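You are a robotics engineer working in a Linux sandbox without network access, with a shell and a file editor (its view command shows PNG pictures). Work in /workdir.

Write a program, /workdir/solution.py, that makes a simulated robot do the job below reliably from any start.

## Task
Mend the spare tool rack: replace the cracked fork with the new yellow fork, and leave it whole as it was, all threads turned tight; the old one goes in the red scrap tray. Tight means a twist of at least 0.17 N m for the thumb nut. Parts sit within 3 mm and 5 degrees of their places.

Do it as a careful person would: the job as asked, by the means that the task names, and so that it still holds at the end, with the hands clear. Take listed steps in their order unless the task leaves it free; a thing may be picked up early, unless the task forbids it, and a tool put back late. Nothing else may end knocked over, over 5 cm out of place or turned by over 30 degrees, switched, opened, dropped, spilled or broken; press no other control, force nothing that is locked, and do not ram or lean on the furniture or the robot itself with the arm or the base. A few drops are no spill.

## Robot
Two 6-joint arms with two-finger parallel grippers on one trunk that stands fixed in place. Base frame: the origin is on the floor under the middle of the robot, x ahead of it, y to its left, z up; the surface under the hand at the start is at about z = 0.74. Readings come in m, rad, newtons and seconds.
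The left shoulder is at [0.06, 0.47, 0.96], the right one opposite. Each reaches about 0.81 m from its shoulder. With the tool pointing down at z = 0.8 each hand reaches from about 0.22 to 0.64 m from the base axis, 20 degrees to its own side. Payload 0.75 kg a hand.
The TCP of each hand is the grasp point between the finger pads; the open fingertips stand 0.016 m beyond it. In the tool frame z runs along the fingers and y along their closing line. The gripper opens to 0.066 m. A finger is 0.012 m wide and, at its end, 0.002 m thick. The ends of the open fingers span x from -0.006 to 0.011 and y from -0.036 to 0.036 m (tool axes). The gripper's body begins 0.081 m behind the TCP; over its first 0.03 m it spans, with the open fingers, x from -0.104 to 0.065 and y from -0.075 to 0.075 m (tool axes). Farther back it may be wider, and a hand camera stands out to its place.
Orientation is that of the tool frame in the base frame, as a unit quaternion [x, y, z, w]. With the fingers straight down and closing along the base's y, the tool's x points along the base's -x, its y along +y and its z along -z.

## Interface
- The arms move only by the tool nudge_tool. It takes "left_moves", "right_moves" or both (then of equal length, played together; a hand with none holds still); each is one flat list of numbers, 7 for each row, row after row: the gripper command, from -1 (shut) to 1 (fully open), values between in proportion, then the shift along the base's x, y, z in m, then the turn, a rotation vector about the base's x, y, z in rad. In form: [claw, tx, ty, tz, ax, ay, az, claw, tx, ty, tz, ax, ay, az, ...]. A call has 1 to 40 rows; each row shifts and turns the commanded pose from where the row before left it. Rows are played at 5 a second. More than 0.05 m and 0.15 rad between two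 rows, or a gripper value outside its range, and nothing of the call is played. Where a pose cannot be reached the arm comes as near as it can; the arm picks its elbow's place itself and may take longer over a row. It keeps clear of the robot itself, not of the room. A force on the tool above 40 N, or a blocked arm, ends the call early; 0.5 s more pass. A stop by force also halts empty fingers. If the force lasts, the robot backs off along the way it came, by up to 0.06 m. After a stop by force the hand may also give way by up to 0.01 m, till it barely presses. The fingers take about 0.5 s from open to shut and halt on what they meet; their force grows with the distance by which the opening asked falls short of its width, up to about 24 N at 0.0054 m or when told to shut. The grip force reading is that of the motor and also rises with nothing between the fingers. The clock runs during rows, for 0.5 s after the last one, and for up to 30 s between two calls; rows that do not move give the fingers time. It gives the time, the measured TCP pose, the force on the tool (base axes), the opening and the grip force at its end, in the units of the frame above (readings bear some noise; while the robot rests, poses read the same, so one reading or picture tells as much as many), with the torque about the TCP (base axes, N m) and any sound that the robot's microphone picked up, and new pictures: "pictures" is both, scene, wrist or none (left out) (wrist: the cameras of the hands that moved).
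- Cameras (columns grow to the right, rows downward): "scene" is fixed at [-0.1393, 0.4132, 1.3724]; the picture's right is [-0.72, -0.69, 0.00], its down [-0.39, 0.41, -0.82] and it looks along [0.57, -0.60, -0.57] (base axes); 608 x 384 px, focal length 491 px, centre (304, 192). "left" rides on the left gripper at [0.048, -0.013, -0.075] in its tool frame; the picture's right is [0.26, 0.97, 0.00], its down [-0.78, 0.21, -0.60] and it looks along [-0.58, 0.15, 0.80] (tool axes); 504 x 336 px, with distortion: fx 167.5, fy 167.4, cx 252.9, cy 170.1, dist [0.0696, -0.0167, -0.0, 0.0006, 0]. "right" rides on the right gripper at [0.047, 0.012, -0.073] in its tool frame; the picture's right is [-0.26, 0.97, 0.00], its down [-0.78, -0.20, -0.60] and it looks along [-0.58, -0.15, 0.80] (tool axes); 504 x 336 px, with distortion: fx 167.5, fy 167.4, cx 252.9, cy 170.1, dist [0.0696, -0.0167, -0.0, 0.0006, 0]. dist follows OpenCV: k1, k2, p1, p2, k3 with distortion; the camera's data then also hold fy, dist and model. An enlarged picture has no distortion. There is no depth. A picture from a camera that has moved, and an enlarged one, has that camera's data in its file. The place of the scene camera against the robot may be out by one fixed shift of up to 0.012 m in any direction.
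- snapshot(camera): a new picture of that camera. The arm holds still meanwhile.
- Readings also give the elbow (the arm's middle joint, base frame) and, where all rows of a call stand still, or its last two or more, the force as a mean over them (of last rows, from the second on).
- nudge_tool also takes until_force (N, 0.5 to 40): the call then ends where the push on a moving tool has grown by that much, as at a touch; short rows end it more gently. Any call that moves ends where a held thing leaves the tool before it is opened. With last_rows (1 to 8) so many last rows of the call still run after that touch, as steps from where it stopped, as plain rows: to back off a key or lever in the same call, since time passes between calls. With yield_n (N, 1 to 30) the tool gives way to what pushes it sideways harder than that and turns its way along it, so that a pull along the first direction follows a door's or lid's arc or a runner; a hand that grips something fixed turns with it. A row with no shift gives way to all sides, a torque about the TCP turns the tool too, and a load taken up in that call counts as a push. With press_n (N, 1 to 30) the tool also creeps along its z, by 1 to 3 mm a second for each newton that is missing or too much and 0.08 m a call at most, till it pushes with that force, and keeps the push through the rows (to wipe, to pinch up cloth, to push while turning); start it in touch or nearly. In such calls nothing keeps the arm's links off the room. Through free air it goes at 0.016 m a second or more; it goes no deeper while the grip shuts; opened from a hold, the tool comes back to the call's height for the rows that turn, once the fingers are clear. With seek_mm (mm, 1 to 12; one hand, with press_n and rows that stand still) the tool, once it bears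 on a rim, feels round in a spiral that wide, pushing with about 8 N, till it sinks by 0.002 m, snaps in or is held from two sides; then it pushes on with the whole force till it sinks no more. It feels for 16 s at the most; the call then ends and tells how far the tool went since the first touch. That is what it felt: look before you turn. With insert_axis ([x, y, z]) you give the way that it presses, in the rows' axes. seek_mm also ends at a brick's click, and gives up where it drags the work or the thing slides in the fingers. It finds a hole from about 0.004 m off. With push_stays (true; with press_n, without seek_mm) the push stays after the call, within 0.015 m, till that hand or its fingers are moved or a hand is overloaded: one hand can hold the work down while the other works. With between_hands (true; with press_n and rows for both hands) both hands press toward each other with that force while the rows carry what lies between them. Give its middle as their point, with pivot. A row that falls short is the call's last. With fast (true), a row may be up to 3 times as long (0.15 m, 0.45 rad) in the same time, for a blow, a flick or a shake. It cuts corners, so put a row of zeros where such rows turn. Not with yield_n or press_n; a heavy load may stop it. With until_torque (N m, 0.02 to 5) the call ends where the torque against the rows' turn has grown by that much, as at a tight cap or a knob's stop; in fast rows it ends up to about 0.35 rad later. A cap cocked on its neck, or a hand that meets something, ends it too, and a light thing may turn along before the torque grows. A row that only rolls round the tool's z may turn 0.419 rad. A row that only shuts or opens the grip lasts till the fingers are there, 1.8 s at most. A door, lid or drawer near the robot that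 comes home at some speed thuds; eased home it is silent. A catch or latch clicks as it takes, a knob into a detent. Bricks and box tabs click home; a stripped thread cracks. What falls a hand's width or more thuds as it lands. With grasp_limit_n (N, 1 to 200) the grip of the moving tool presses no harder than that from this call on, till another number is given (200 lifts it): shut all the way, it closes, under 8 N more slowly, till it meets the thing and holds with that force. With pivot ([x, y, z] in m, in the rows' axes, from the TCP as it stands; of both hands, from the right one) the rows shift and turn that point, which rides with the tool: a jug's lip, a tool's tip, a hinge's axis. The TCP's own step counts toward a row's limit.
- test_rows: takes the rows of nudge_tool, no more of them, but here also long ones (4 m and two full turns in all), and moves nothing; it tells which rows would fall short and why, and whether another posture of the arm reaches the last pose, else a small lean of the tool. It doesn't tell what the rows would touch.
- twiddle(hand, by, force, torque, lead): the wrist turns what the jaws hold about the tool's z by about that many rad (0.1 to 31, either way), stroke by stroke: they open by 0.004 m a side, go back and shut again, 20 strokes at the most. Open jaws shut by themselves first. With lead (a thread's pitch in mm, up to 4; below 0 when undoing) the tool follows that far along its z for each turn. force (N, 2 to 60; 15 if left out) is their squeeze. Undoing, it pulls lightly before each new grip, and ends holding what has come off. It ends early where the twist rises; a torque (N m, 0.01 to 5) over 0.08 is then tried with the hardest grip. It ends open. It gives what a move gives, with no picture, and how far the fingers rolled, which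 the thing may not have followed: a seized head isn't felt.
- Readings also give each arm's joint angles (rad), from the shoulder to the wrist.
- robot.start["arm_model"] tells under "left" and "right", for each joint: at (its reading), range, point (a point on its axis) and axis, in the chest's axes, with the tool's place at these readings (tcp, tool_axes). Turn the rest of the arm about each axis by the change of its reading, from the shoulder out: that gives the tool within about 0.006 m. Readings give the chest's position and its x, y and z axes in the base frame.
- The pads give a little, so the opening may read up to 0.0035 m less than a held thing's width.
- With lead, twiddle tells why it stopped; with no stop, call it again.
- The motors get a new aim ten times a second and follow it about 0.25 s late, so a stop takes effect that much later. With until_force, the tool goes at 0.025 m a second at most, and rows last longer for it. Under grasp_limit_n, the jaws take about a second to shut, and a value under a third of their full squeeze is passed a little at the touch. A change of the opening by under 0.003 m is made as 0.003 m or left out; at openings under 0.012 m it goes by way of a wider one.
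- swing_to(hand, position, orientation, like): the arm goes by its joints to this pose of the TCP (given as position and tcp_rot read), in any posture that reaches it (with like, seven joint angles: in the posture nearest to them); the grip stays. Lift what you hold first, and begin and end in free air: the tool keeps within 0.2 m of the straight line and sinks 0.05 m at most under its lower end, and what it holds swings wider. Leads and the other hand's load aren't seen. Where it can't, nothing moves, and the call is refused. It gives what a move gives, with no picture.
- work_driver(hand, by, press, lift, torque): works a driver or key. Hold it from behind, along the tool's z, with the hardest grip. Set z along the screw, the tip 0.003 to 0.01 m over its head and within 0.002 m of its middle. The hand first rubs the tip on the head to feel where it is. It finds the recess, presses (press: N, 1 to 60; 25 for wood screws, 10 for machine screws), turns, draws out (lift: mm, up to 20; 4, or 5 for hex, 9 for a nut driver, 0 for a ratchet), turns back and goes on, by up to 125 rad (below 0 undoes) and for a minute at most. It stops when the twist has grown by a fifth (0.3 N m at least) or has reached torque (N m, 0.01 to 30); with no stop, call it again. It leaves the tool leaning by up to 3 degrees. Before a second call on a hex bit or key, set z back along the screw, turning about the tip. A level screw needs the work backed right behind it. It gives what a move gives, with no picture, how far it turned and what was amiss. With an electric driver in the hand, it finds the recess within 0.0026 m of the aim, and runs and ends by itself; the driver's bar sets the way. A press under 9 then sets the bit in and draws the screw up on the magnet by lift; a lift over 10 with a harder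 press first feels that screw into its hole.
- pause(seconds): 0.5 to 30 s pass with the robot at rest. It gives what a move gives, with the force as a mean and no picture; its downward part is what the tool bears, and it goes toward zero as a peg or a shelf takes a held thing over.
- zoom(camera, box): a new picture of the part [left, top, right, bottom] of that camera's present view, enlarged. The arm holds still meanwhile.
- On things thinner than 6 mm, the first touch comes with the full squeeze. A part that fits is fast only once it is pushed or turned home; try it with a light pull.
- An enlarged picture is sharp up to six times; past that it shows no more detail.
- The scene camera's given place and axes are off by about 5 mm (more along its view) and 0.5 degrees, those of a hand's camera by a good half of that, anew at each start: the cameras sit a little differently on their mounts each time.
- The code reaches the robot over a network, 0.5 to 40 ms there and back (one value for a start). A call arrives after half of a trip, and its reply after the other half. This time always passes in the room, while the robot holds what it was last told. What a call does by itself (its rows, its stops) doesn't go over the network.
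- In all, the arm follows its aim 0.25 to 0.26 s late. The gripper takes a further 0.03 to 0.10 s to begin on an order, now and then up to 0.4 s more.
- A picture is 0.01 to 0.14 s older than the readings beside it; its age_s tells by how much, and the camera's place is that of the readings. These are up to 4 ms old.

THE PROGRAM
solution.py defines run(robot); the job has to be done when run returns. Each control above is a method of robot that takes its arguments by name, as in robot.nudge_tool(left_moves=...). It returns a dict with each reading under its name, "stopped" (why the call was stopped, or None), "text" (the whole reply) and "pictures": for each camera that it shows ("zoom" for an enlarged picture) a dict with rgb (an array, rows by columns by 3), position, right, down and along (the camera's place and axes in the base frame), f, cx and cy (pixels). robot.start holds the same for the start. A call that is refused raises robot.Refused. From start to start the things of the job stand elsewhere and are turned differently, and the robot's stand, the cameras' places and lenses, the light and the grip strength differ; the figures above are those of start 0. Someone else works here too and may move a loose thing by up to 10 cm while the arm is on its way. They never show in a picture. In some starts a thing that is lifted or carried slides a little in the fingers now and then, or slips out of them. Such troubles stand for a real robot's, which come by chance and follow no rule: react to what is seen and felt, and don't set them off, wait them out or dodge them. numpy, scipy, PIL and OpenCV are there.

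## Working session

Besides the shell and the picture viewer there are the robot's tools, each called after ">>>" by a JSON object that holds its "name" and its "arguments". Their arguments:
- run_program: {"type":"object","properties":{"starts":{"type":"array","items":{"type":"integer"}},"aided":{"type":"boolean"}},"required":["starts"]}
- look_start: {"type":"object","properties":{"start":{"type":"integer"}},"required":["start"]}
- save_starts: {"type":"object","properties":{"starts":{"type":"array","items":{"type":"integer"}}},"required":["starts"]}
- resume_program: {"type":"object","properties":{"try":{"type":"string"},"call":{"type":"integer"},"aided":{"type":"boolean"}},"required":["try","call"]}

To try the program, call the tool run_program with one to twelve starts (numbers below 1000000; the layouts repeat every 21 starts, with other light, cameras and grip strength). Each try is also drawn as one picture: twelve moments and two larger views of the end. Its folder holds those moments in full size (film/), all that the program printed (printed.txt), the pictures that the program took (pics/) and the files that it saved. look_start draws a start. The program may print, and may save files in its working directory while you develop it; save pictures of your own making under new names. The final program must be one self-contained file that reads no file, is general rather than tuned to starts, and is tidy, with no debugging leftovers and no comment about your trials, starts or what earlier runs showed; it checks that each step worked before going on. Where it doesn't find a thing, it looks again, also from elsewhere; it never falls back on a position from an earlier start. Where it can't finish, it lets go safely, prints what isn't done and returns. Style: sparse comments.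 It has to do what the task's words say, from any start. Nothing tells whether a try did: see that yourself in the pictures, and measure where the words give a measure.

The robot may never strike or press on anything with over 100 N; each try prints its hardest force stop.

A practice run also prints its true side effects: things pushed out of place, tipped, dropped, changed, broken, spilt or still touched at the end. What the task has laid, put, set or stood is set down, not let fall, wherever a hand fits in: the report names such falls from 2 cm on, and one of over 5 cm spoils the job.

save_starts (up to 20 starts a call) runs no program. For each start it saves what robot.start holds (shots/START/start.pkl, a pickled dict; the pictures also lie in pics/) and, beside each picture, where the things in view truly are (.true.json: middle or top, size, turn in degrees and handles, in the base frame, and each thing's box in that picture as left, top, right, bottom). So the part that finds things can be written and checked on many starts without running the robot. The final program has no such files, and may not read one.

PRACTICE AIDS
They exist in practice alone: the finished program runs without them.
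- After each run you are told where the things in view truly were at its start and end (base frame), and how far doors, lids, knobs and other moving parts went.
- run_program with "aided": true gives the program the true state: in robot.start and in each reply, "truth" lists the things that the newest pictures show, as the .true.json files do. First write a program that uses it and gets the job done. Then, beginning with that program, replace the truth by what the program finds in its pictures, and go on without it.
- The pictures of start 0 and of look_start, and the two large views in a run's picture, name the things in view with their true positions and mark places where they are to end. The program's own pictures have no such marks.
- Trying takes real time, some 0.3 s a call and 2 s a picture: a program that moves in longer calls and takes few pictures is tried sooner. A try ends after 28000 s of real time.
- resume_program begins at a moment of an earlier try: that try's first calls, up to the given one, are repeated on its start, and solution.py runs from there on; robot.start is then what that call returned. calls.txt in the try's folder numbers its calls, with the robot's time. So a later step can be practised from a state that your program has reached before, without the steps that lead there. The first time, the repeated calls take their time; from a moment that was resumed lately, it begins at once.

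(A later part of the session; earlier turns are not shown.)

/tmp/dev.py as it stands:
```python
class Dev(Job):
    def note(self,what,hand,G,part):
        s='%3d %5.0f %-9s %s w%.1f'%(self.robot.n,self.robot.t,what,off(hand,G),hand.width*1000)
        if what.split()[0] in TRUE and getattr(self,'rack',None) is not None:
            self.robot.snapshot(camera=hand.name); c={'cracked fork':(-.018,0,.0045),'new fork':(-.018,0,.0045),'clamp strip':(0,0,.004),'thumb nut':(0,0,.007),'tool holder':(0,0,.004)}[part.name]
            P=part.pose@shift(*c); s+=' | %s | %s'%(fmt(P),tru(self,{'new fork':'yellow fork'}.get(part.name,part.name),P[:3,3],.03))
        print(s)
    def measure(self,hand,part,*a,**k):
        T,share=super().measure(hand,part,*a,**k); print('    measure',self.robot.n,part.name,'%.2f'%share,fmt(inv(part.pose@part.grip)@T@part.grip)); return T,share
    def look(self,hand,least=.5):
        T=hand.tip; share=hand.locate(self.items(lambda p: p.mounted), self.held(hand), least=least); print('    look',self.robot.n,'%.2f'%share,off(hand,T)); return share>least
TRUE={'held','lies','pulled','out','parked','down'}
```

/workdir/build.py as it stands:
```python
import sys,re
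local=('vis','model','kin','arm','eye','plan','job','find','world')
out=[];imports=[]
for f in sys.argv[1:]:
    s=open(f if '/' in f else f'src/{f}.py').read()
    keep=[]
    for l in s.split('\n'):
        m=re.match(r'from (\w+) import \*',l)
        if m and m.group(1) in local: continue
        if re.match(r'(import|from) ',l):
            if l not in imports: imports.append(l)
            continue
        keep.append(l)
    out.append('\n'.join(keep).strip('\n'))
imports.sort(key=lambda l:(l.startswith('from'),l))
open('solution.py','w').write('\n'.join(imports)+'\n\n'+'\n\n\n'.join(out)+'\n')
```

```bash
cd /workdir; ls; wc -l src/*.py; cat mk.sh
```

```text
build.py
mk.sh
mont.py
ov.py
pic.py
pics
rect.py
res.py
runs
shots
solution.py
src
start0
sub.py
truths.txt
  139 src/arm.py
   26 src/dbg.py
   30 src/dev.py
  132 src/eye.py
   56 src/find.py
   47 src/head.py
  786 src/job.py
   30 src/kin.py
   25 src/mock.py
   60 src/model.py
   10 src/ovl.py
   99 src/plan.py
   58 src/sim.py
  274 src/vis.py
  234 src/world.py
 2006 total
python3 build.py vis model arm eye find plan world job head src/dev.py ${1:-/tmp/main.py} && python3 -c "import solution"
```

```bash
cd /workdir; cat src/job.py
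```

```text
from world import *

STUD_TOP, THREAD_TOP, LEAD, TIGHT = .028, .0232, .001, .25
# The fingers settle on the nut's ribs, so it turns by whole notches (degrees).
NOTCH, SIDE_TILT, NUT_OPENING, HOLDER_WEIGHT = 45, 5, .034, 4.5
LOOSE, IN_HAND = spread_of(.005, .005, .003, .015, .015, .06), spread_of(.003, .001, .003, .05, .1, .03)
ON_STUD, IN_FORK = spread_of(.0003, .0003, .003, .002, .002, .002), spread_of(.008, .001, .001, .01, .01, .001)
HANGING = spread_of(.005, .005, .004, .04, .04, .001)
PROBES = [(0, 0), (0, 0), (1.5, 0), (-1.5, 0), (0, 1.5), (0, -1.5), (3, 0), (-3, 0), (2, 2), (-2, -2), (2, -2), (-2, 2)]


def azimuth_of(T):
    return np.arctan2(-T[0, 1], T[1, 1])


def first(pair):
    return pair[0]


class Job(World):
    def assign_hands(self):
        left, right = [self.lever(hand, shift()) for hand in self.hands]
        self.worker = self.hands[0] if left < right - .04 else self.hands[1]
        self.helper = self.other(self.worker)
        self.strokes = {nut: self.plan_strokes(nut) for nut in self.nuts}

    def lever(self, hand, T):
        return np.linalg.norm((apply(twist(hand.x[:6]) @ hand.base, hand.shoulder) - T[:3, 3])[:2])

    def free_hands(self):
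        return [hand for hand in (self.worker, self.helper) if not self.held(hand)]

    def ease(self, T, grasp, room):
        return room.rate(grasp.hand, [raised(T @ grasp.T, .03), T @ grasp.T], grasp.opening)

    def station_room(self, *skip):
        return self.room(self.worker, self.old, self.new, self.strip, self.holder, *skip, alone=True)

    def rack_options(self, part):
        """The grasps in which the working hand serves the part's place on the rack, the least tilted first."""
        if part in self.nuts:
            return [part.grasp(self.worker, self.strokes[part][0], a) for a in part.turns]
        room = self.station_room(*self.nuts)
        scores = {t: min(self.ease(part.home, part.grasp(self.worker, t), room), .7) for t in range(12, 44, 2)}
        if not max(scores.values()):
            raise Trouble(f'the place of the {part.name} is out of reach')
        tilts = [t for t in scores if scores[t] >= max(scores.values())]
        return [part.grasp(self.worker, t, a) for t in tilts[:10:3] for a in part.turns]

    def rooms(self, part, later=False):
        gone = [p for p in self.parts if p.mounted and later and part is self.new]
        return {hand: self.room(hand, part, *gone, alone=True) for hand in self.hands}

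    def best_grasp(self, T, options, rooms):
        best = 0., None
        for grasp in options:
            best = max(best, (self.ease(T, grasp, rooms[grasp.hand]), grasp), key=first)
            if best[0] >= 1:
                break
        return best

    def any_grasps(self, part, hands):
        """Ways to take a part off the table, the surest first; a fork may also be taken by one of its arms."""
        tilts = 12, 0, 24, -15, 36, -30, 46
        if part not in (self.old, self.new):
            return [part.grasp(hand, tilt, a) for tilt in tilts for a in part.turns for hand in hands]
        leans = [tool((0, 0, 0), a, tilt) for tilt in tilts for a in (0, 180)]
        arms = [[(shift(-.054 + .014 * min(L[0, 2], 0), y, .005) @ turn(x=s * side) @ L, .013) for L in leans
                 for y in (-.0255, .0255) for s in (-1, 1)[:1 + (side > 0)]] for side in (0, .25, .45)]
        across = [(shift(x, 0, .0045) @ L, part.width) for L in leans for x in (-.01, -.035, .015)]
        return [Grasp(hand, *way) for way in arms[0] + across + arms[1] + arms[2] for hand in hands]

    def free_place(self, part, grasp, options=()):
        """A clear place on the table for a part in this grasp, where one of the options can take it again."""
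        things = Room([item for item in self.items(lambda p: p is not part and not p.hold) if item[0] is not TABLE_TOP])
        room, rooms, outline = self.room(grasp.hand, part), self.rooms(part, True), points_of(part.items())
        outline = outline[outline[:, 2] == 0]
        centre, wish = (outline.min(0) + outline.max(0)) / 2, np.array([-.18, -.08 * self.worker.sign])
        places = [np.array([x, y + self.middle]) for x in np.arange(-.205, 0, .02) for y in np.arange(-.2, .32, .02)]
        best = 0., None
        for k, place in enumerate(sorted(places, key=lambda p: np.linalg.norm(p - wish))):
            for a in sorted(range(-180, 180, 20), key=lambda a: abs(a - 30 * self.worker.sign)):
                T = shift(*place, TABLE_Z) @ turn(z=np.radians(a)) @ shift(*-centre)
                P = apply(T, outline)
                if P[:, 0].min() < -.235 or P[:, 1].max() > .33 + self.middle or things.distance(P).min() < .025:
                    continue
                score = self.best_grasp(T, options, rooms)[0] if options else 1.
                if score > best[0]:
                    best = max(best, (min(score, self.ease(T, grasp, room)), T), key=first)
                if best[0] >= max(1 - k / 200, .5):
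                    return best[1]
        if options and best[0] < .45:
            return self.free_place(part, grasp)
        if not best[0]:
            raise Trouble(f'there is no free place for the {part.name}')
        return best[1]

    def sight_rack(self, hand):
        if not (self.look(hand) or self.look(hand, .4)):
            raise Trouble(f'the {hand.name} camera has lost the rack')

    def sight(self, hand, part):
        """Bring the hand's and the part's poses into agreement with a picture."""
        if part.mounted:
            return self.sight_rack(hand)
        T, share = self.measure(hand, part, LOOSE)
        if share < .6:
            if not self.spot(hand, part, hand.look(FULL)):
                raise Lost(part)
            return
        part.T = T

    def inspect(self, part, firm=True):
        """Measure anew how a part lies in the fingers."""
        T, share = self.measure(part.hand, part, IN_HAND, .008, firm)
        if share > .5:
            part.hold = part.hold._replace(T=inv(T) @ part.hand.tip)
        return share > .5

    def approach(self, hand, T, width):
        """Travel to T, or as far back along the fingers as there is room for."""
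        room = self.room(hand)
        for ahead in (0, .015, .03, .045):
            if room.rate(hand, [T @ shift(z=ahead)], width) > .3:
                break
        else:
            ahead = 0
        self.travel(hand, T @ shift(z=ahead), width)

    def take(self, part, grasp):
        hand, hover = grasp.hand, part.height + .005 - grasp.T[2, 3] + abs(grasp.T[2, 1]) * grasp.opening / 2
        self.make_way(hand)
        for attempt in range(6):
            before = part.T
            for back in (.06, .025, 0)[min(attempt, 1):]:
                G = raised(part.T @ grasp.T, hover) @ shift(z=-back)
                if back:
                    self.approach(hand, G, grasp.opening)
                else:
                    hand.settle(G, .001)
                self.sight(hand, part)
                if gap(before, part.T)[0] > .02 or gap(before, part.T)[1] > .2:
                    return False
            G = part.T @ grasp.T
            hand.sink(raised(G, hover - .001))
            hand.move(G, .003)
            self.note('down', hand, G, part)
            if hand.tip[2, 3] - G[2, 3] < .0035:
                hand.settle(G, .0012, tries=2)
                if abs(hand.grip(0) - grasp.width + .0005) < .003:
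                    self.attach(part, grasp)
                    return True
                hand.grip(grasp.opening)
            hand.move(raised(hand.tip, .02), .005)
        raise Trouble(f'the fingers do not get hold of the {part.name}')

    def attach(self, part, grasp):
        miss = inv(grasp.T) @ inv(part.T) @ grasp.hand.tip
        miss[1, 3] = 0
        part.hold = grasp._replace(T=grasp.T @ miss)

    def lift(self, part):
        hand, start = part.hand, part.hand.tip
        goal = raised(start, STUD_TOP + .008 - part.T[2, 3] if part.mounted else .012)
        for push in (0, 3, 6):
            hand.move(goal, .003 if part.mounted else .006, force=(0, 0, push))
            self.check_hold(hand)
            self.note('lift', hand, goal, part)
            if hand.tip[2, 3] > goal[2, 3] - .005:
                self.inspect(part, part.mounted)
                part.mounted = False
                self.note('held', hand, goal, part)
                return
        raise Trouble(f'the {part.name} is stuck')

    def aim(self, part, T):
        """The hand's pose that brings a held part to T, pitched as little as its reach demands."""
        for pitch in (0, -2, 2, -4, 4, -7, 7, -10, 10, -15, 15, -22, 22):
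            G = T @ part.hold.T @ turn(y=np.radians(pitch))
            if all(part.hand.joints(raised(G, h)) is not None for h in (-.004, .03)):
                return G
        raise Trouble(f'the place for the {part.name} is out of reach')

    def lower(self, hand, G, depth):
        """Let the hand down from G by up to depth; True if it comes to rest on something."""
        for drop in np.arange(.004, depth + .008, .004):
            before = hand.tip[2, 3]
            hand.move(raised(G, -drop), .004)
            self.check_hold(hand)
            if hand.tip[2, 3] > max(G[2, 3] - drop + .004, before - .0015):
                return True
        return False

    def release(self, part):
        grasp = part.hold
        grasp.hand.relax()
        part.T, part.hold = part.pose, None
        grasp.hand.grip(grasp.opening)

    def set_down(self, part, T):
        """Put a held part down at T; False if something is in the way."""
        hand, clear = part.hand, .03 if T[2, 3] < TABLE_Z + .001 else .045
        self.make_way(hand)
        self.travel(hand, raised(self.aim(part, T), clear))
        self.inspect(part, False)
        G = self.aim(part, T)
        hand.settle(raised(G, clear - .018), .002)
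        touched = self.lower(hand, raised(G, clear - .018), clear)
        self.note(f'set {touched}', hand, G, part)
        if hand.tip[2, 3] > G[2, 3] + .007:
            hand.move(raised(G, clear), .006)
            return False
        self.release(part)
        part.T = level(part.T, T[2, 3])
        hand.move(raised(G, clear), .006)
        self.sight(hand, part)
        self.note('lies', hand, G, part)
        return True

    def persist(self, step, *arguments):
        """Repeat a step until it says that it is done, finding again what gets lost on the way."""
        setbacks = 0
        for _ in range(10):
            try:
                if step(*arguments):
                    return
            except Lost as lost:
                print(lost)
                self.recover(lost.part)
            except Trouble as trouble:
                setbacks += 1
                if setbacks > 2:
                    raise
                print(trouble)
                self.regroup()
        raise Trouble(f'{step.__name__} fails time and again')

    def recover(self, part):
        if part is self.holder:
            raise Trouble('the tool holder is lost')
        part.mounted = False
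        if not self.free_hands():
            self.park(self.in_hand(self.worker))
        self.search(self.free_hands(), part)

    def regroup(self):
        """Take the working hand off the work and find the rack anew."""
        hand, part = self.worker, self.in_hand(self.worker)
        if part is self.holder:
            return
        if part and part.mounted:
            self.release(part)
        hand.move(hand.tip @ shift(z=-.04), .008)
        self.survey(hand, 2)

    def stage(self, part, options):
        """True once the loose part lies where one of the options can take it; else moves it there."""
        if not part.hold:
            score = self.best_grasp(part.T, options, self.rooms(part, True))[0]
            if score > .4:
                return True
            other, grasp = self.best_grasp(part.T, self.any_grasps(part, self.free_hands()), self.rooms(part))
            if other <= score:
                if score:
                    return True
                raise Trouble(f'the {part.name} lies out of reach')
            if not self.take(part, grasp):
                return False
            self.lift(part)
        self.park(part, options)
        return False

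    def fetch(self, part, options):
        if not part.hold:
            if not (self.stage(part, options) and self.take(part, self.best_grasp(part.T, options, self.rooms(part))[1])):
                return False
            self.lift(part)
        return True

    def park(self, part, options=()):
        if part.hold and not self.set_down(part, self.free_place(part, part.hold, options)):
            self.take_stock(part.hand)
        return not part.hold

    def take_stock(self, hand):
        """Find again all that lies on the table."""
        for part in self.parts:
            if not (part.mounted or part.hold):
                self.search(self.free_hands() or [hand], part)

    def dismount(self, part):
        if part.mounted and self.take(part, self.rack_options(part)[0]):
            self.lift(part)
        return not part.mounted

    def put_on(self, part, seat, yaw=0.):
        """Lower a held part over the studs until it rests at the height of its seat."""
        hand, over, misses = part.hand, shift(*part.home[:2, 3], STUD_TOP + .004) @ turn(z=yaw), 0
        self.make_way(hand)
        if gap(hand.tip, self.aim(part, over))[0] > .02:
            self.travel(hand, raised(self.aim(part, over), .02))
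            self.look(hand)
        hand.settle(raised(self.aim(part, over), .005), .002)
        for _ in range(20):
            self.sight_rack(hand)
            self.inspect(part)
            G = shift(*np.multiply(PROBES[misses % len(PROBES)], MM)) @ self.aim(part, over)
            hand.sink(G)
            self.note('over', hand, G, part)
            self.lower(hand, G, over[2, 3] - seat + .004)
            self.note('probe', hand, G, part)
            if part.pose[2, 3] < min(seat + .0035, (seat + STUD_TOP) / 2):
                return
            misses += np.linalg.norm((hand.tip - G)[:2, 3]) < .001
            hand.move(raised(G, .005), .003)
        raise Trouble(f'the {part.name} does not go onto the studs')

    def mount(self, part):
        if not self.fetch(part, self.rack_options(part)):
            return False
        hand = part.hand
        self.put_on(part, part.home[2, 3], np.pi * (abs(azimuth_of(part.hold.T)) > np.pi / 2))
        self.release(part)
        part.T, part.mounted = part.home, True
        hand.move(raised(hand.tip, STUD_TOP + .008 - hand.tip[2, 3]), .004)
        self.sight_rack(hand)
        T, share = self.measure(hand, part, LOOSE, firm=True)
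        self.note('lies', hand, hand.tip, part)
        if share < .4 or gap(T, part.home)[0] > .006:
            raise Lost(part)
        return True

    def plan_strokes(self, nut):
        """Tilt, middle azimuth, half swing and half roll of the stroke that turns this nut by the most notches."""
        hand, room = self.worker, self.station_room(nut)
< truncated lines 336-463 >
...ax(peak, now)
            self.note(f'twist {now:.2f}', hand, self.nut_pose(nut, plan, end), nut)
            drift = np.linalg.norm((hand.tip - self.nut_pose(nut, plan, end))[:2, 3])
            if not holds or drift > .005 or peak > 1.5 * TIGHT or peak > max(TIGHT, now + .04):
                break
        hand.relax()
        return peak, end

    def tighten(self, nut):
        if not self.start_nut(nut):
            return False
        plan, phase, firm = self.strokes[nut], 0, 0
        self.reach_nut(nut, plan)
        while nut.T[2, 3] - (plan[2] + plan[3]) / 180 * LEAD > nut.home[2, 3] + .0004:
            self.wind_back(nut, plan, phase, 1)
            if not self.turn_nut(nut, plan, 1, -1):
                self.leave_nut()
                return False
            phase = -1
        # The twist reads true only while the hand swings about the stud without rolling.
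        short = plan[0], plan[1], min(plan[2], 24), 0
        phase *= plan[2] / short[2]
        for _ in range(20):
            level_grip = self.wind_back(nut, short, phase, 1)
            peak, phase = self.twist_nut(nut, short)
            self.note('true', self.worker, self.worker.tip, nut)
            firm = firm + level_grip if peak > TIGHT else 0
            if firm == 3 or self.worker.width < nut.width - .004:
                break
        self.leave_nut()
        return firm == 3

    def pull_holder(self):
        hand, holder = self.worker, self.holder
        if not holder.mounted:
            return True
        room = self.room(hand, holder, alone=True)
        options = [holder.grasp(hand, tilt, hand.sign * a) for tilt in (59, 52, 66, 45) for a in (25, 20, 30, 10, 0, 40)]
        score, self.low_grasp = max(((room.rate(hand, [holder.T @ g.T, shift(-.09) @ holder.T @ g.T], .045), g)
                                     for g in options), key=first)
        if not score:
            raise Trouble('the tool holder is out of reach')
        if not holder.hold:
            G = holder.T @ self.low_grasp.T
            self.make_way(hand)
            self.travel(hand, G @ shift(z=-.07), .05)
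            self.sight_rack(hand)
            hand.settle(G @ shift(z=-.025), .002)
            self.sight_rack(hand)
            hand.settle(G)
            if not self.grip_holder(self.low_grasp):
                return False
            self.attach(holder, self.low_grasp)
        G, hand.load = holder.home @ holder.hold.T, HOLDER_WEIGHT
        for force in (0, 3, 6, 10):
            hand.move(shift(-.03) @ G, .004, force=force * hand.base[:3, :3].T @ (-1, 0, 0))
            self.note(f'pull {force}', hand, G, holder)
            self.check_hold(hand)
            if hand.tip[0, 3] < G[0, 3] - .022:
                holder.mounted = False
                hand.move(shift(-.085) @ G, .006)
                self.note('out', hand, G, holder)
                return True
        raise Trouble('the tool holder does not come out')

    def grip_holder(self, grasp):
        hand = grasp.hand
        if abs(hand.grip(0) - grasp.width) < .0035:
            return True
        hand.grip(grasp.opening)
        hand.move(hand.tip @ shift(z=-.06), .01)
        return False

    def glide(self, hand, T):
        """The straight joint path that carries the holder upright to T, or None."""
        path = [hand.joints(G) for G in hand.line(T @ self.holder.hold.T, .008)]
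        if any(q is None for q in path) or abs(np.diff([hand.q] + path, axis=0)).max() > .2:
            return None
        room, load = self.room(hand), points_of(self.held(hand))
        if all(room.clearance(hand, q, hand.width, load) > .008 for q in path[len(path) // 4:]):
            return path

    def offer_holder(self):
        """Bring the holder to where the other hand can bear it."""
        hand, helper = self.worker, self.helper
        places = [shift(x, -helper.sign * y, .01) @ turn(z=np.radians(hand.sign * a))
                  for y in np.arange(0, .25, .03) for x in (-.17, -.2) for a in (0, 20, -20, 40, 60)]
        for T in sorted(places, key=lambda T: round(max(self.lever(helper, T), .54), 2)):
            path = self.glide(hand, T)
            if path:
                done = hand.follow(path)
                self.check_hold(hand)
                self.inspect(self.holder)
                return done
        raise Trouble('there is no room to hand the tool holder over')

    def knob_grasp(self):
        hand, T = self.helper, self.holder.pose
        room = self.room(hand, self.holder)
        inward = apply(hand.base, hand.shoulder) - T[:3, 3]
        azimuth = np.degrees(np.arctan2(-inward[1], -inward[0]))
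        options = [inv(T) @ tool(apply(T, (0, 0, KNOB_Z)), azimuth + a * hand.sign, tilt) @ shift(z=.009)
                   for tilt in (30, 38, 22) for a in (0, 20, -20, 40, -40)]
        score, G = max(((room.rate(hand, [T @ G, T @ G @ shift(z=-.06)], .04), G) for G in options), key=first)
        if not score:
            raise Trouble('the other hand does not reach the tool holder')
        return Grasp(hand, G, .0105)

    def hand_over(self, hand):
        holder, giver = self.holder, self.other(hand)
        if holder.hand is hand:
            return True
        grasp = self.low_grasp if hand is self.worker else self.knob_grasp()
        self.travel(hand, holder.pose @ grasp.T @ shift(z=-.06), grasp.opening + .008)
        self.look(hand)
        for back in (.025, 0):
            self.check_hold(giver)
            T, share = self.measure(hand, holder, HANGING)
            if share < .45:
                raise Trouble(f'the {hand.name} camera does not make out the tool holder')
            hand.settle(T @ grasp.T @ shift(z=-back), .0012)
        self.note('true at', hand, T @ grasp.T, holder)
        if not self.grip_holder(grasp):
            return False
        self.note('true gripped', hand, T @ grasp.T, holder)
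        giver.load, hand.load = 0., HOLDER_WEIGHT
        hand.relax()
        self.release(holder)
        holder.T = T
        self.attach(holder, grasp)
        self.meeting = hand.tip
        giver.grip(giver.width + .008)
        giver.move(giver.tip @ shift(z=-.07), .008)
        self.check_hold(hand)
        self.note('true handed', hand, T @ grasp.T, holder)
        return True

    def hold_aside(self):
        hand = self.helper
        room, load = self.room(hand, alone=True), points_of(self.held(hand))
        places = [shift(x, self.middle - hand.sign * y, .02) for y in np.arange(.4, .1, -.02) for x in (-.17, -.2, -.14)]
        for place in sorted(places, key=lambda T: round(max(self.lever(hand, T), .55), 2)):
            T = shift(*(place - self.holder.pose)[:3, 3]) @ hand.tip
            if place[1, 3] < .29 + self.middle and room.rate(hand, [T], hand.width) >= 1 \
                    and room.distance(apply(T, load)).min() > .02:
                self.travel(hand, T)
                self.note('parked', hand, T, self.holder)
                return True
        raise Trouble('there is no room to hold the tool holder aside')

    def bring_holder(self):
        if self.holder.hand is self.helper:
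            self.make_way(self.helper)
            self.travel(self.helper, self.meeting)
        return self.hand_over(self.worker)

    def hang_holder(self):
        """Slide the holder between the fork's prongs until they bear it."""
        hand, holder = self.worker, self.holder
        at = lambda x, z=0.: shift(x, 0, .0015 + z) @ holder.hold.T
        self.make_way(hand)
        self.inspect(holder, False)
        hand.move(at(-.15, .005), .008)
        self.note('true', hand, at(-.15, .005), holder)
        for z in np.array([0, 0, 0, 1, -1, 0, 1, -1, 2, -2, 3, -3]) * MM:
            hand.settle(at(-.125, z), .002)
            self.check_hold(hand)
            self.sight_rack(hand)
            self.inspect(holder)
            hand.settle(at(-.11, z), .0006)
            self.note('true before', hand, at(-.11, z), holder)
            for x in (-.1, -.091, -.083):
                hand.move(at(x, z), .004)
                self.check_hold(hand)
                self.note(f'true {x}', hand, at(x, z), holder)
            self.inspect(holder)
            if holder.pose[0, 3] > -.09 and abs(holder.pose[2, 3]) < .004 and holder.pose[2, 2] > .99:
                hand.load = 0.
                self.release(holder)
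                holder.T = shift(holder.T[0, 3])
                hand.grip(.05)
                hand.move(hand.tip @ shift(z=-.06), .008)
                self.note('true back', hand, hand.tip, holder)
                return True
            hand.move(at(-.125, z), .004)
        raise Trouble('the tool holder does not go between the prongs')

    def push_holder(self):
        """Push the holder past the fork's noses with two fingertips on its flange."""
        hand, holder = self.worker, self.holder
        at = lambda x: tool((x - FLAT, 0, .0105), 0, 58)
        x, force = holder.T[0, 3] - .006, 0
        self.travel(hand, at(x) @ shift(z=-.035), .012)
        self.sight_rack(hand)
        hand.settle(at(x), .001)
        for _ in range(40):
            hand.move(at(x + .0025), .003, force=force * hand.base[:3, :3].T @ (1, 0, 0))
            self.note(f'true push {force}', hand, at(x), holder)
            x, force = hand.tip[0, 3] + FLAT, force + 1.5 * (hand.tip[0, 3] + FLAT < x + .001)
            if force > 28 or x > SEAT_X - .003:
                break
        hand.relax()
        holder.T = shift(min(x, SEAT_X))
        hand.move(hand.tip @ shift(z=-.03), .005)

    def holder_yaw(self, hand):
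        """How far the holder is turned, by the straight edge that the flat gives to the top of its flange."""
        view = self.close_up(hand, [(HOLDER[1], self.holder.T)], .004)
        r, y = np.meshgrid(np.arange(FLAT - .003, FLAT + .003, .0002), np.linspace(-.009, .009, 37))
        strip, back, edge = np.stack([-r, y, np.full_like(r, .012)], -1), inv(hand.tip @ hand.mount) @ self.holder.T, {}
        for a in np.arange(-50, 50.1, .5):
            uv = view.project(apply(back @ turn(z=np.radians(a)), strip))
            profile = map_coordinates(view.bright, uv.T[::-1], order=1, mode='nearest').mean(1)
            edge[a] = (profile[:-2] - profile[2:]).max()
        return max(edge, key=edge.get)

    def seat_holder(self):
        """True once the holder is seen in its seat and turned as it was; else pushes it home or turns it."""
        hand, holder = self.worker, self.holder
        room = self.room(hand, holder, alone=True)
        at = lambda tilt, azimuth, back=0.: tool(apply(holder.T, (0, 0, .04)), azimuth, tilt) @ shift(z=.004 - back)
        tilt, azimuth = max(product((25, 32, 40), np.array([15, 30, 0]) * hand.sign), key=lambda way: room.rate(
            hand, [at(way[0], way[1] + a, back) for a in (-15, 15) for back in (0, .05)], .04))
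        self.make_way(hand)
        self.travel(hand, at(tilt, azimuth, .05), .04)
        self.sight_rack(hand)
        T, share = self.measure(hand, holder, IN_FORK)
        if share < .5:
            raise Trouble('the tool holder is not seen in the fork')
        holder.T = shift(*T[:2, 3])
        if holder.T[0, 3] < SEAT_X - .002:
            self.push_holder()
            return False
        yaw = self.holder_yaw(hand)
        self.note(f'true yaw {yaw}', hand, hand.tip, holder)
        holder.mounted = abs(yaw) < 2.2
        if not holder.mounted:
            half = np.clip(yaw / 2, -15, 15)
            hand.move(at(tilt, azimuth + half, .02), .008)
            hand.settle(at(tilt, azimuth + half))
            hand.grip(0)
            hand.move(at(tilt, azimuth - half), .001)
            hand.relax()
            hand.grip(.04)
            hand.move(at(tilt, azimuth - half, .05), .008)
        return holder.mounted

    def tray_place(self, grasp, room=None):
        room = room or self.room(grasp.hand, self.old, alone=True)
        middle = shift(-points_of(self.old.items())[:, 0].mean())
        places = [self.tray.T @ shift(z=.002) @ turn(z=np.radians(a + b)) @ middle for b in (0, 10, -10) for a in (0, 180)]
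        return max(((self.ease(T, grasp, room), T) for T in places), key=first)

    def tray_options(self, hands):
        rooms = {hand: self.room(hand, self.old, alone=True) for hand in hands}
        return [g for g in self.any_grasps(self.old, hands)[:70 * len(hands)] if self.tray_place(g, rooms[g.hand])[0] > .6]

    def scrapped(self):
        corners = apply(inv(self.tray.T) @ self.old.pose, OLD_FORK.verts)
        return not self.old.hold and (abs(corners[:, :2]) < (.079, .061)).all()

    def discard(self):
        old, tray = self.old, self.tray
        if self.scrapped():
            return True
        if not old.hold and not self.fetch(old, self.tray_options(self.free_hands())):
            return False
        hand = old.hand
        score, T = self.tray_place(old.hold)
        if not score:
            self.park(old, self.tray_options(self.hands))
            return False
        self.make_way(hand)
        self.travel(hand, raised(self.aim(old, T), .05))
        self.sight(hand, tray)
        if not self.set_down(old, self.tray_place(old.hold)[1]):
            raise Lost(tray)
        self.search([hand], tray)
        return self.scrapped()

    def put_away(self):
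        """Take the cracked fork to the tray, or else to the table until a hand that reaches the tray is free."""
        if self.old.hold and self.tray_place(self.old.hold)[0] > .5:
            return self.discard()
        return self.park(self.old, self.tray_options(self.hands))

    def prepare(self):
        for hand in self.hands:
            hand.swing(hand.solve(stand_by(hand)))
        for hand in self.hands:
            self.find_rack(hand)
            self.survey(hand, 5)
            self.withdraw(hand)
        self.assign_hands()
        for part in (self.tray, self.new):
            self.search(self.free_hands(), part)

    def mend(self):
        self.prepare()
        self.persist(self.stage, self.new, self.rack_options(self.new))
        self.persist(self.pull_holder)
        self.persist(self.offer_holder)
        self.persist(self.hand_over, self.helper)
        self.persist(self.hold_aside)
        for nut in self.nuts:
            self.persist(self.unscrew, nut)
            self.persist(self.park, nut, self.rack_options(nut))
        self.persist(self.dismount, self.strip)
        self.persist(self.park, self.strip, self.rack_options(self.strip))
        self.persist(self.dismount, self.old)
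        self.persist(self.put_away)
        self.persist(self.mount, self.new)
        self.persist(self.mount, self.strip)
        for nut in self.nuts:
            self.persist(self.tighten, nut)
        self.persist(self.bring_holder)
        self.persist(self.hang_holder)
        self.persist(self.seat_holder)
        self.persist(self.discard)
        for hand in self.hands:
            self.withdraw(hand)

    def note(self, *arguments):
        pass
```

```bash
cd /workdir; sed -n 330,470p src/job.py
```

```text
            raise Lost(part)
        return True

    def plan_strokes(self, nut):
        """Tilt, middle azimuth, half swing and half roll of the stroke that turns this nut by the most notches."""
        hand, room = self.worker, self.station_room(nut)

        def free(stroke, phase, bend):
            poses = [self.nut_pose(nut, stroke, phase, z) for z in (nut.home[2, 3], STUD_TOP + .003)]
            return room.rate(hand, poses, NUT_OPENING) > .35 and hand.joints(poses[0])[2] > LIMITS[2, 0] + bend

        azimuths = np.arange(-96, 97, 6) + 30 * hand.sign
        for bend in (.28, .18, .07):
            best = 0, None
            for tilt in range(4, 42, 2):
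                ok = np.flatnonzero(np.diff([0] + [free((tilt, a, 0, 0), 0, bend) for a in azimuths] + [0])).reshape(-1, 2)
                if not len(ok) or best[0] == 4:
                    continue
                low, high = azimuths[max(ok, key=np.diff) - (0, 1)]
                most = np.degrees(np.arcsin(min(np.sin(np.radians(SIDE_TILT)) / np.sin(np.radians(tilt)), 1)))
                for notches in range(best[0] + 1, 5):
                    swing = min(high - low, notches * NOTCH) / 2
                    plan = tilt, (low + high) / 2, swing, notches * NOTCH / 2 - swing
                    if swing >= 15 and plan[3] <= most and all(free(plan, s, bend) for s in (-1, -.5, .5, 1)):
                        best = notches, plan
            if best[0]:
                return best[1]
        raise Trouble('a thumb nut is out of reach')

    def nut_pose(self, nut, plan, phase, z=None):
        tilt, azimuth, swing, roll = plan
        z = nut.T[2, 3] if z is None else z
        return shift(*nut.home[:2, 3], z) @ nut.grasp(self.worker, tilt, azimuth + phase * swing).T @ turn(z=-np.radians(phase * roll))

    def sweep(self, nut, plan, start, end, width, step=8., **options):
        n = int(abs(end - start) * (plan[2] + plan[3]) / step) + 1
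        poses = [self.nut_pose(nut, plan, s) for s in np.linspace(start, end, n + 1)[1:]]
        return self.worker.follow(self.worker.path(poses), width=width, rest=1, **options)

    def reach_nut(self, nut, plan):
        hand = self.worker
        self.make_way(hand)
        self.travel(hand, self.nut_pose(nut, plan, 0, STUD_TOP + .012) @ shift(z=-.03), NUT_OPENING)
        self.sight(hand, nut)
        hand.settle(self.nut_pose(nut, plan, 0) @ shift(z=-.018), .0015)
        self.sight(hand, nut)
        T, share = self.measure(hand, nut, ON_STUD, firm=True)
        if share < .4:
            raise Lost(nut)
        self.screw(nut, np.clip(nut.T[2, 3], T[2, 3] - .0015, T[2, 3] + .0015))
        hand.settle(self.nut_pose(nut, plan, 0))

    def screw(self, nut, z):
        nut.T = shift(*nut.home[:2, 3], np.clip(z, nut.home[2, 3], THREAD_TOP))

    def leave_nut(self):
        hand = self.worker
        hand.relax()
        hand.grip(NUT_OPENING)
        hand.move(raised(hand.tip, .025), .006)

    def wind_back(self, nut, plan, start, end):
        """Go back with open fingers; True if the hand ends at the right height."""
        hand, T = self.worker, self.nut_pose(nut, plan, end)
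        self.sweep(nut, plan, start, end, NUT_OPENING, 12.)
        hand.settle(T, .0015, tries=3)
        hand.settle(T, .003, tries=4)
        self.note('ready', hand, T, nut)
        return abs(hand.tip[2, 3] - T[2, 3]) < .003

    def turn_nut(self, nut, plan, start, end):
        """Turn the nut with shut fingers; False if the hand is stopped or loses it."""
        done = self.sweep(nut, plan, start, end, 0)
        self.screw(nut, nut.T[2, 3] + round((end - start) * (plan[2] + plan[3]) / NOTCH) * NOTCH / 360 * LEAD)
        self.note('turned', self.worker, self.nut_pose(nut, plan, end), nut)
        return done and self.worker.width > nut.width - .004

    def comes_off(self, nut):
        hand, start = self.worker, self.worker.tip
        for height in (.005, .008):
            hand.move(raised(start, height), .005)
            self.note('pulled', hand, start, nut)
            if hand.tip[2, 3] > start[2, 3] + .003:
                return hand.width > nut.width - .004
        hand.relax()
        return False

    def unscrew(self, nut):
        if not nut.mounted:
            return True
        hand, plan = self.worker, self.strokes[nut]
        self.note(f'plan {plan}', hand, hand.tip, nut)
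        self.reach_nut(nut, plan)
        phase, spare = 0, .4
        while spare > 0:
            self.wind_back(nut, plan, phase, -1)
            if not self.turn_nut(nut, plan, -1, 1):
                break
            phase, spare = 1, spare - (nut.T[2, 3] >= THREAD_TOP) * (plan[2] + plan[3]) / 180
        else:
            held = Grasp(hand, inv(nut.T) @ hand.tip, nut.width)
            if self.comes_off(nut):
                nut.hold = held
                self.lift(nut)
                return True
        self.leave_nut()
        return False

    def start_nut(self, nut):
        if nut.mounted:
            return True
        if not self.fetch(nut, self.rack_options(nut)):
            return False
        tilt, azimuth, swing, _ = self.strokes[nut]
        phase, plan = min(1, 30 / swing), (tilt, azimuth, swing, 0)
        self.put_on(nut, THREAD_TOP, np.radians(azimuth + phase * swing) - azimuth_of(nut.hold.T))
        self.screw(nut, THREAD_TOP - .002)
        self.turn_nut(nut, plan, phase, -1)
        self.check_hold(self.worker)
        if self.comes_off(nut):
            return False
        self.screw(nut, THREAD_TOP - (phase + 1) * swing / 360 * LEAD)
        nut.hold, nut.mounted = None, True
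        self.leave_nut()
        return True

    def twist_nut(self, nut, plan):
        """One stroke in short steps, cut short once the twist is past its peak; gives that twist and the phase."""
        hand, peak = self.worker, 0.
        phases = np.linspace(1, -1, int(plan[2] / 3) + 1)
        for start, end in zip(phases, phases[1:]):
            holds = self.turn_nut(nut, plan, start, end)
            now = hand.torque @ hand.read[:3, 2] / hand.read[2, 2]
            peak = max(peak, now)
            self.note(f'twist {now:.2f}', hand, self.nut_pose(nut, plan, end), nut)
            drift = np.linalg.norm((hand.tip - self.nut_pose(nut, plan, end))[:2, 3])
            if not holds or drift > .005 or peak > 1.5 * TIGHT or peak > max(TIGHT, now + .04):
                break
        hand.relax()
        return peak, end
```

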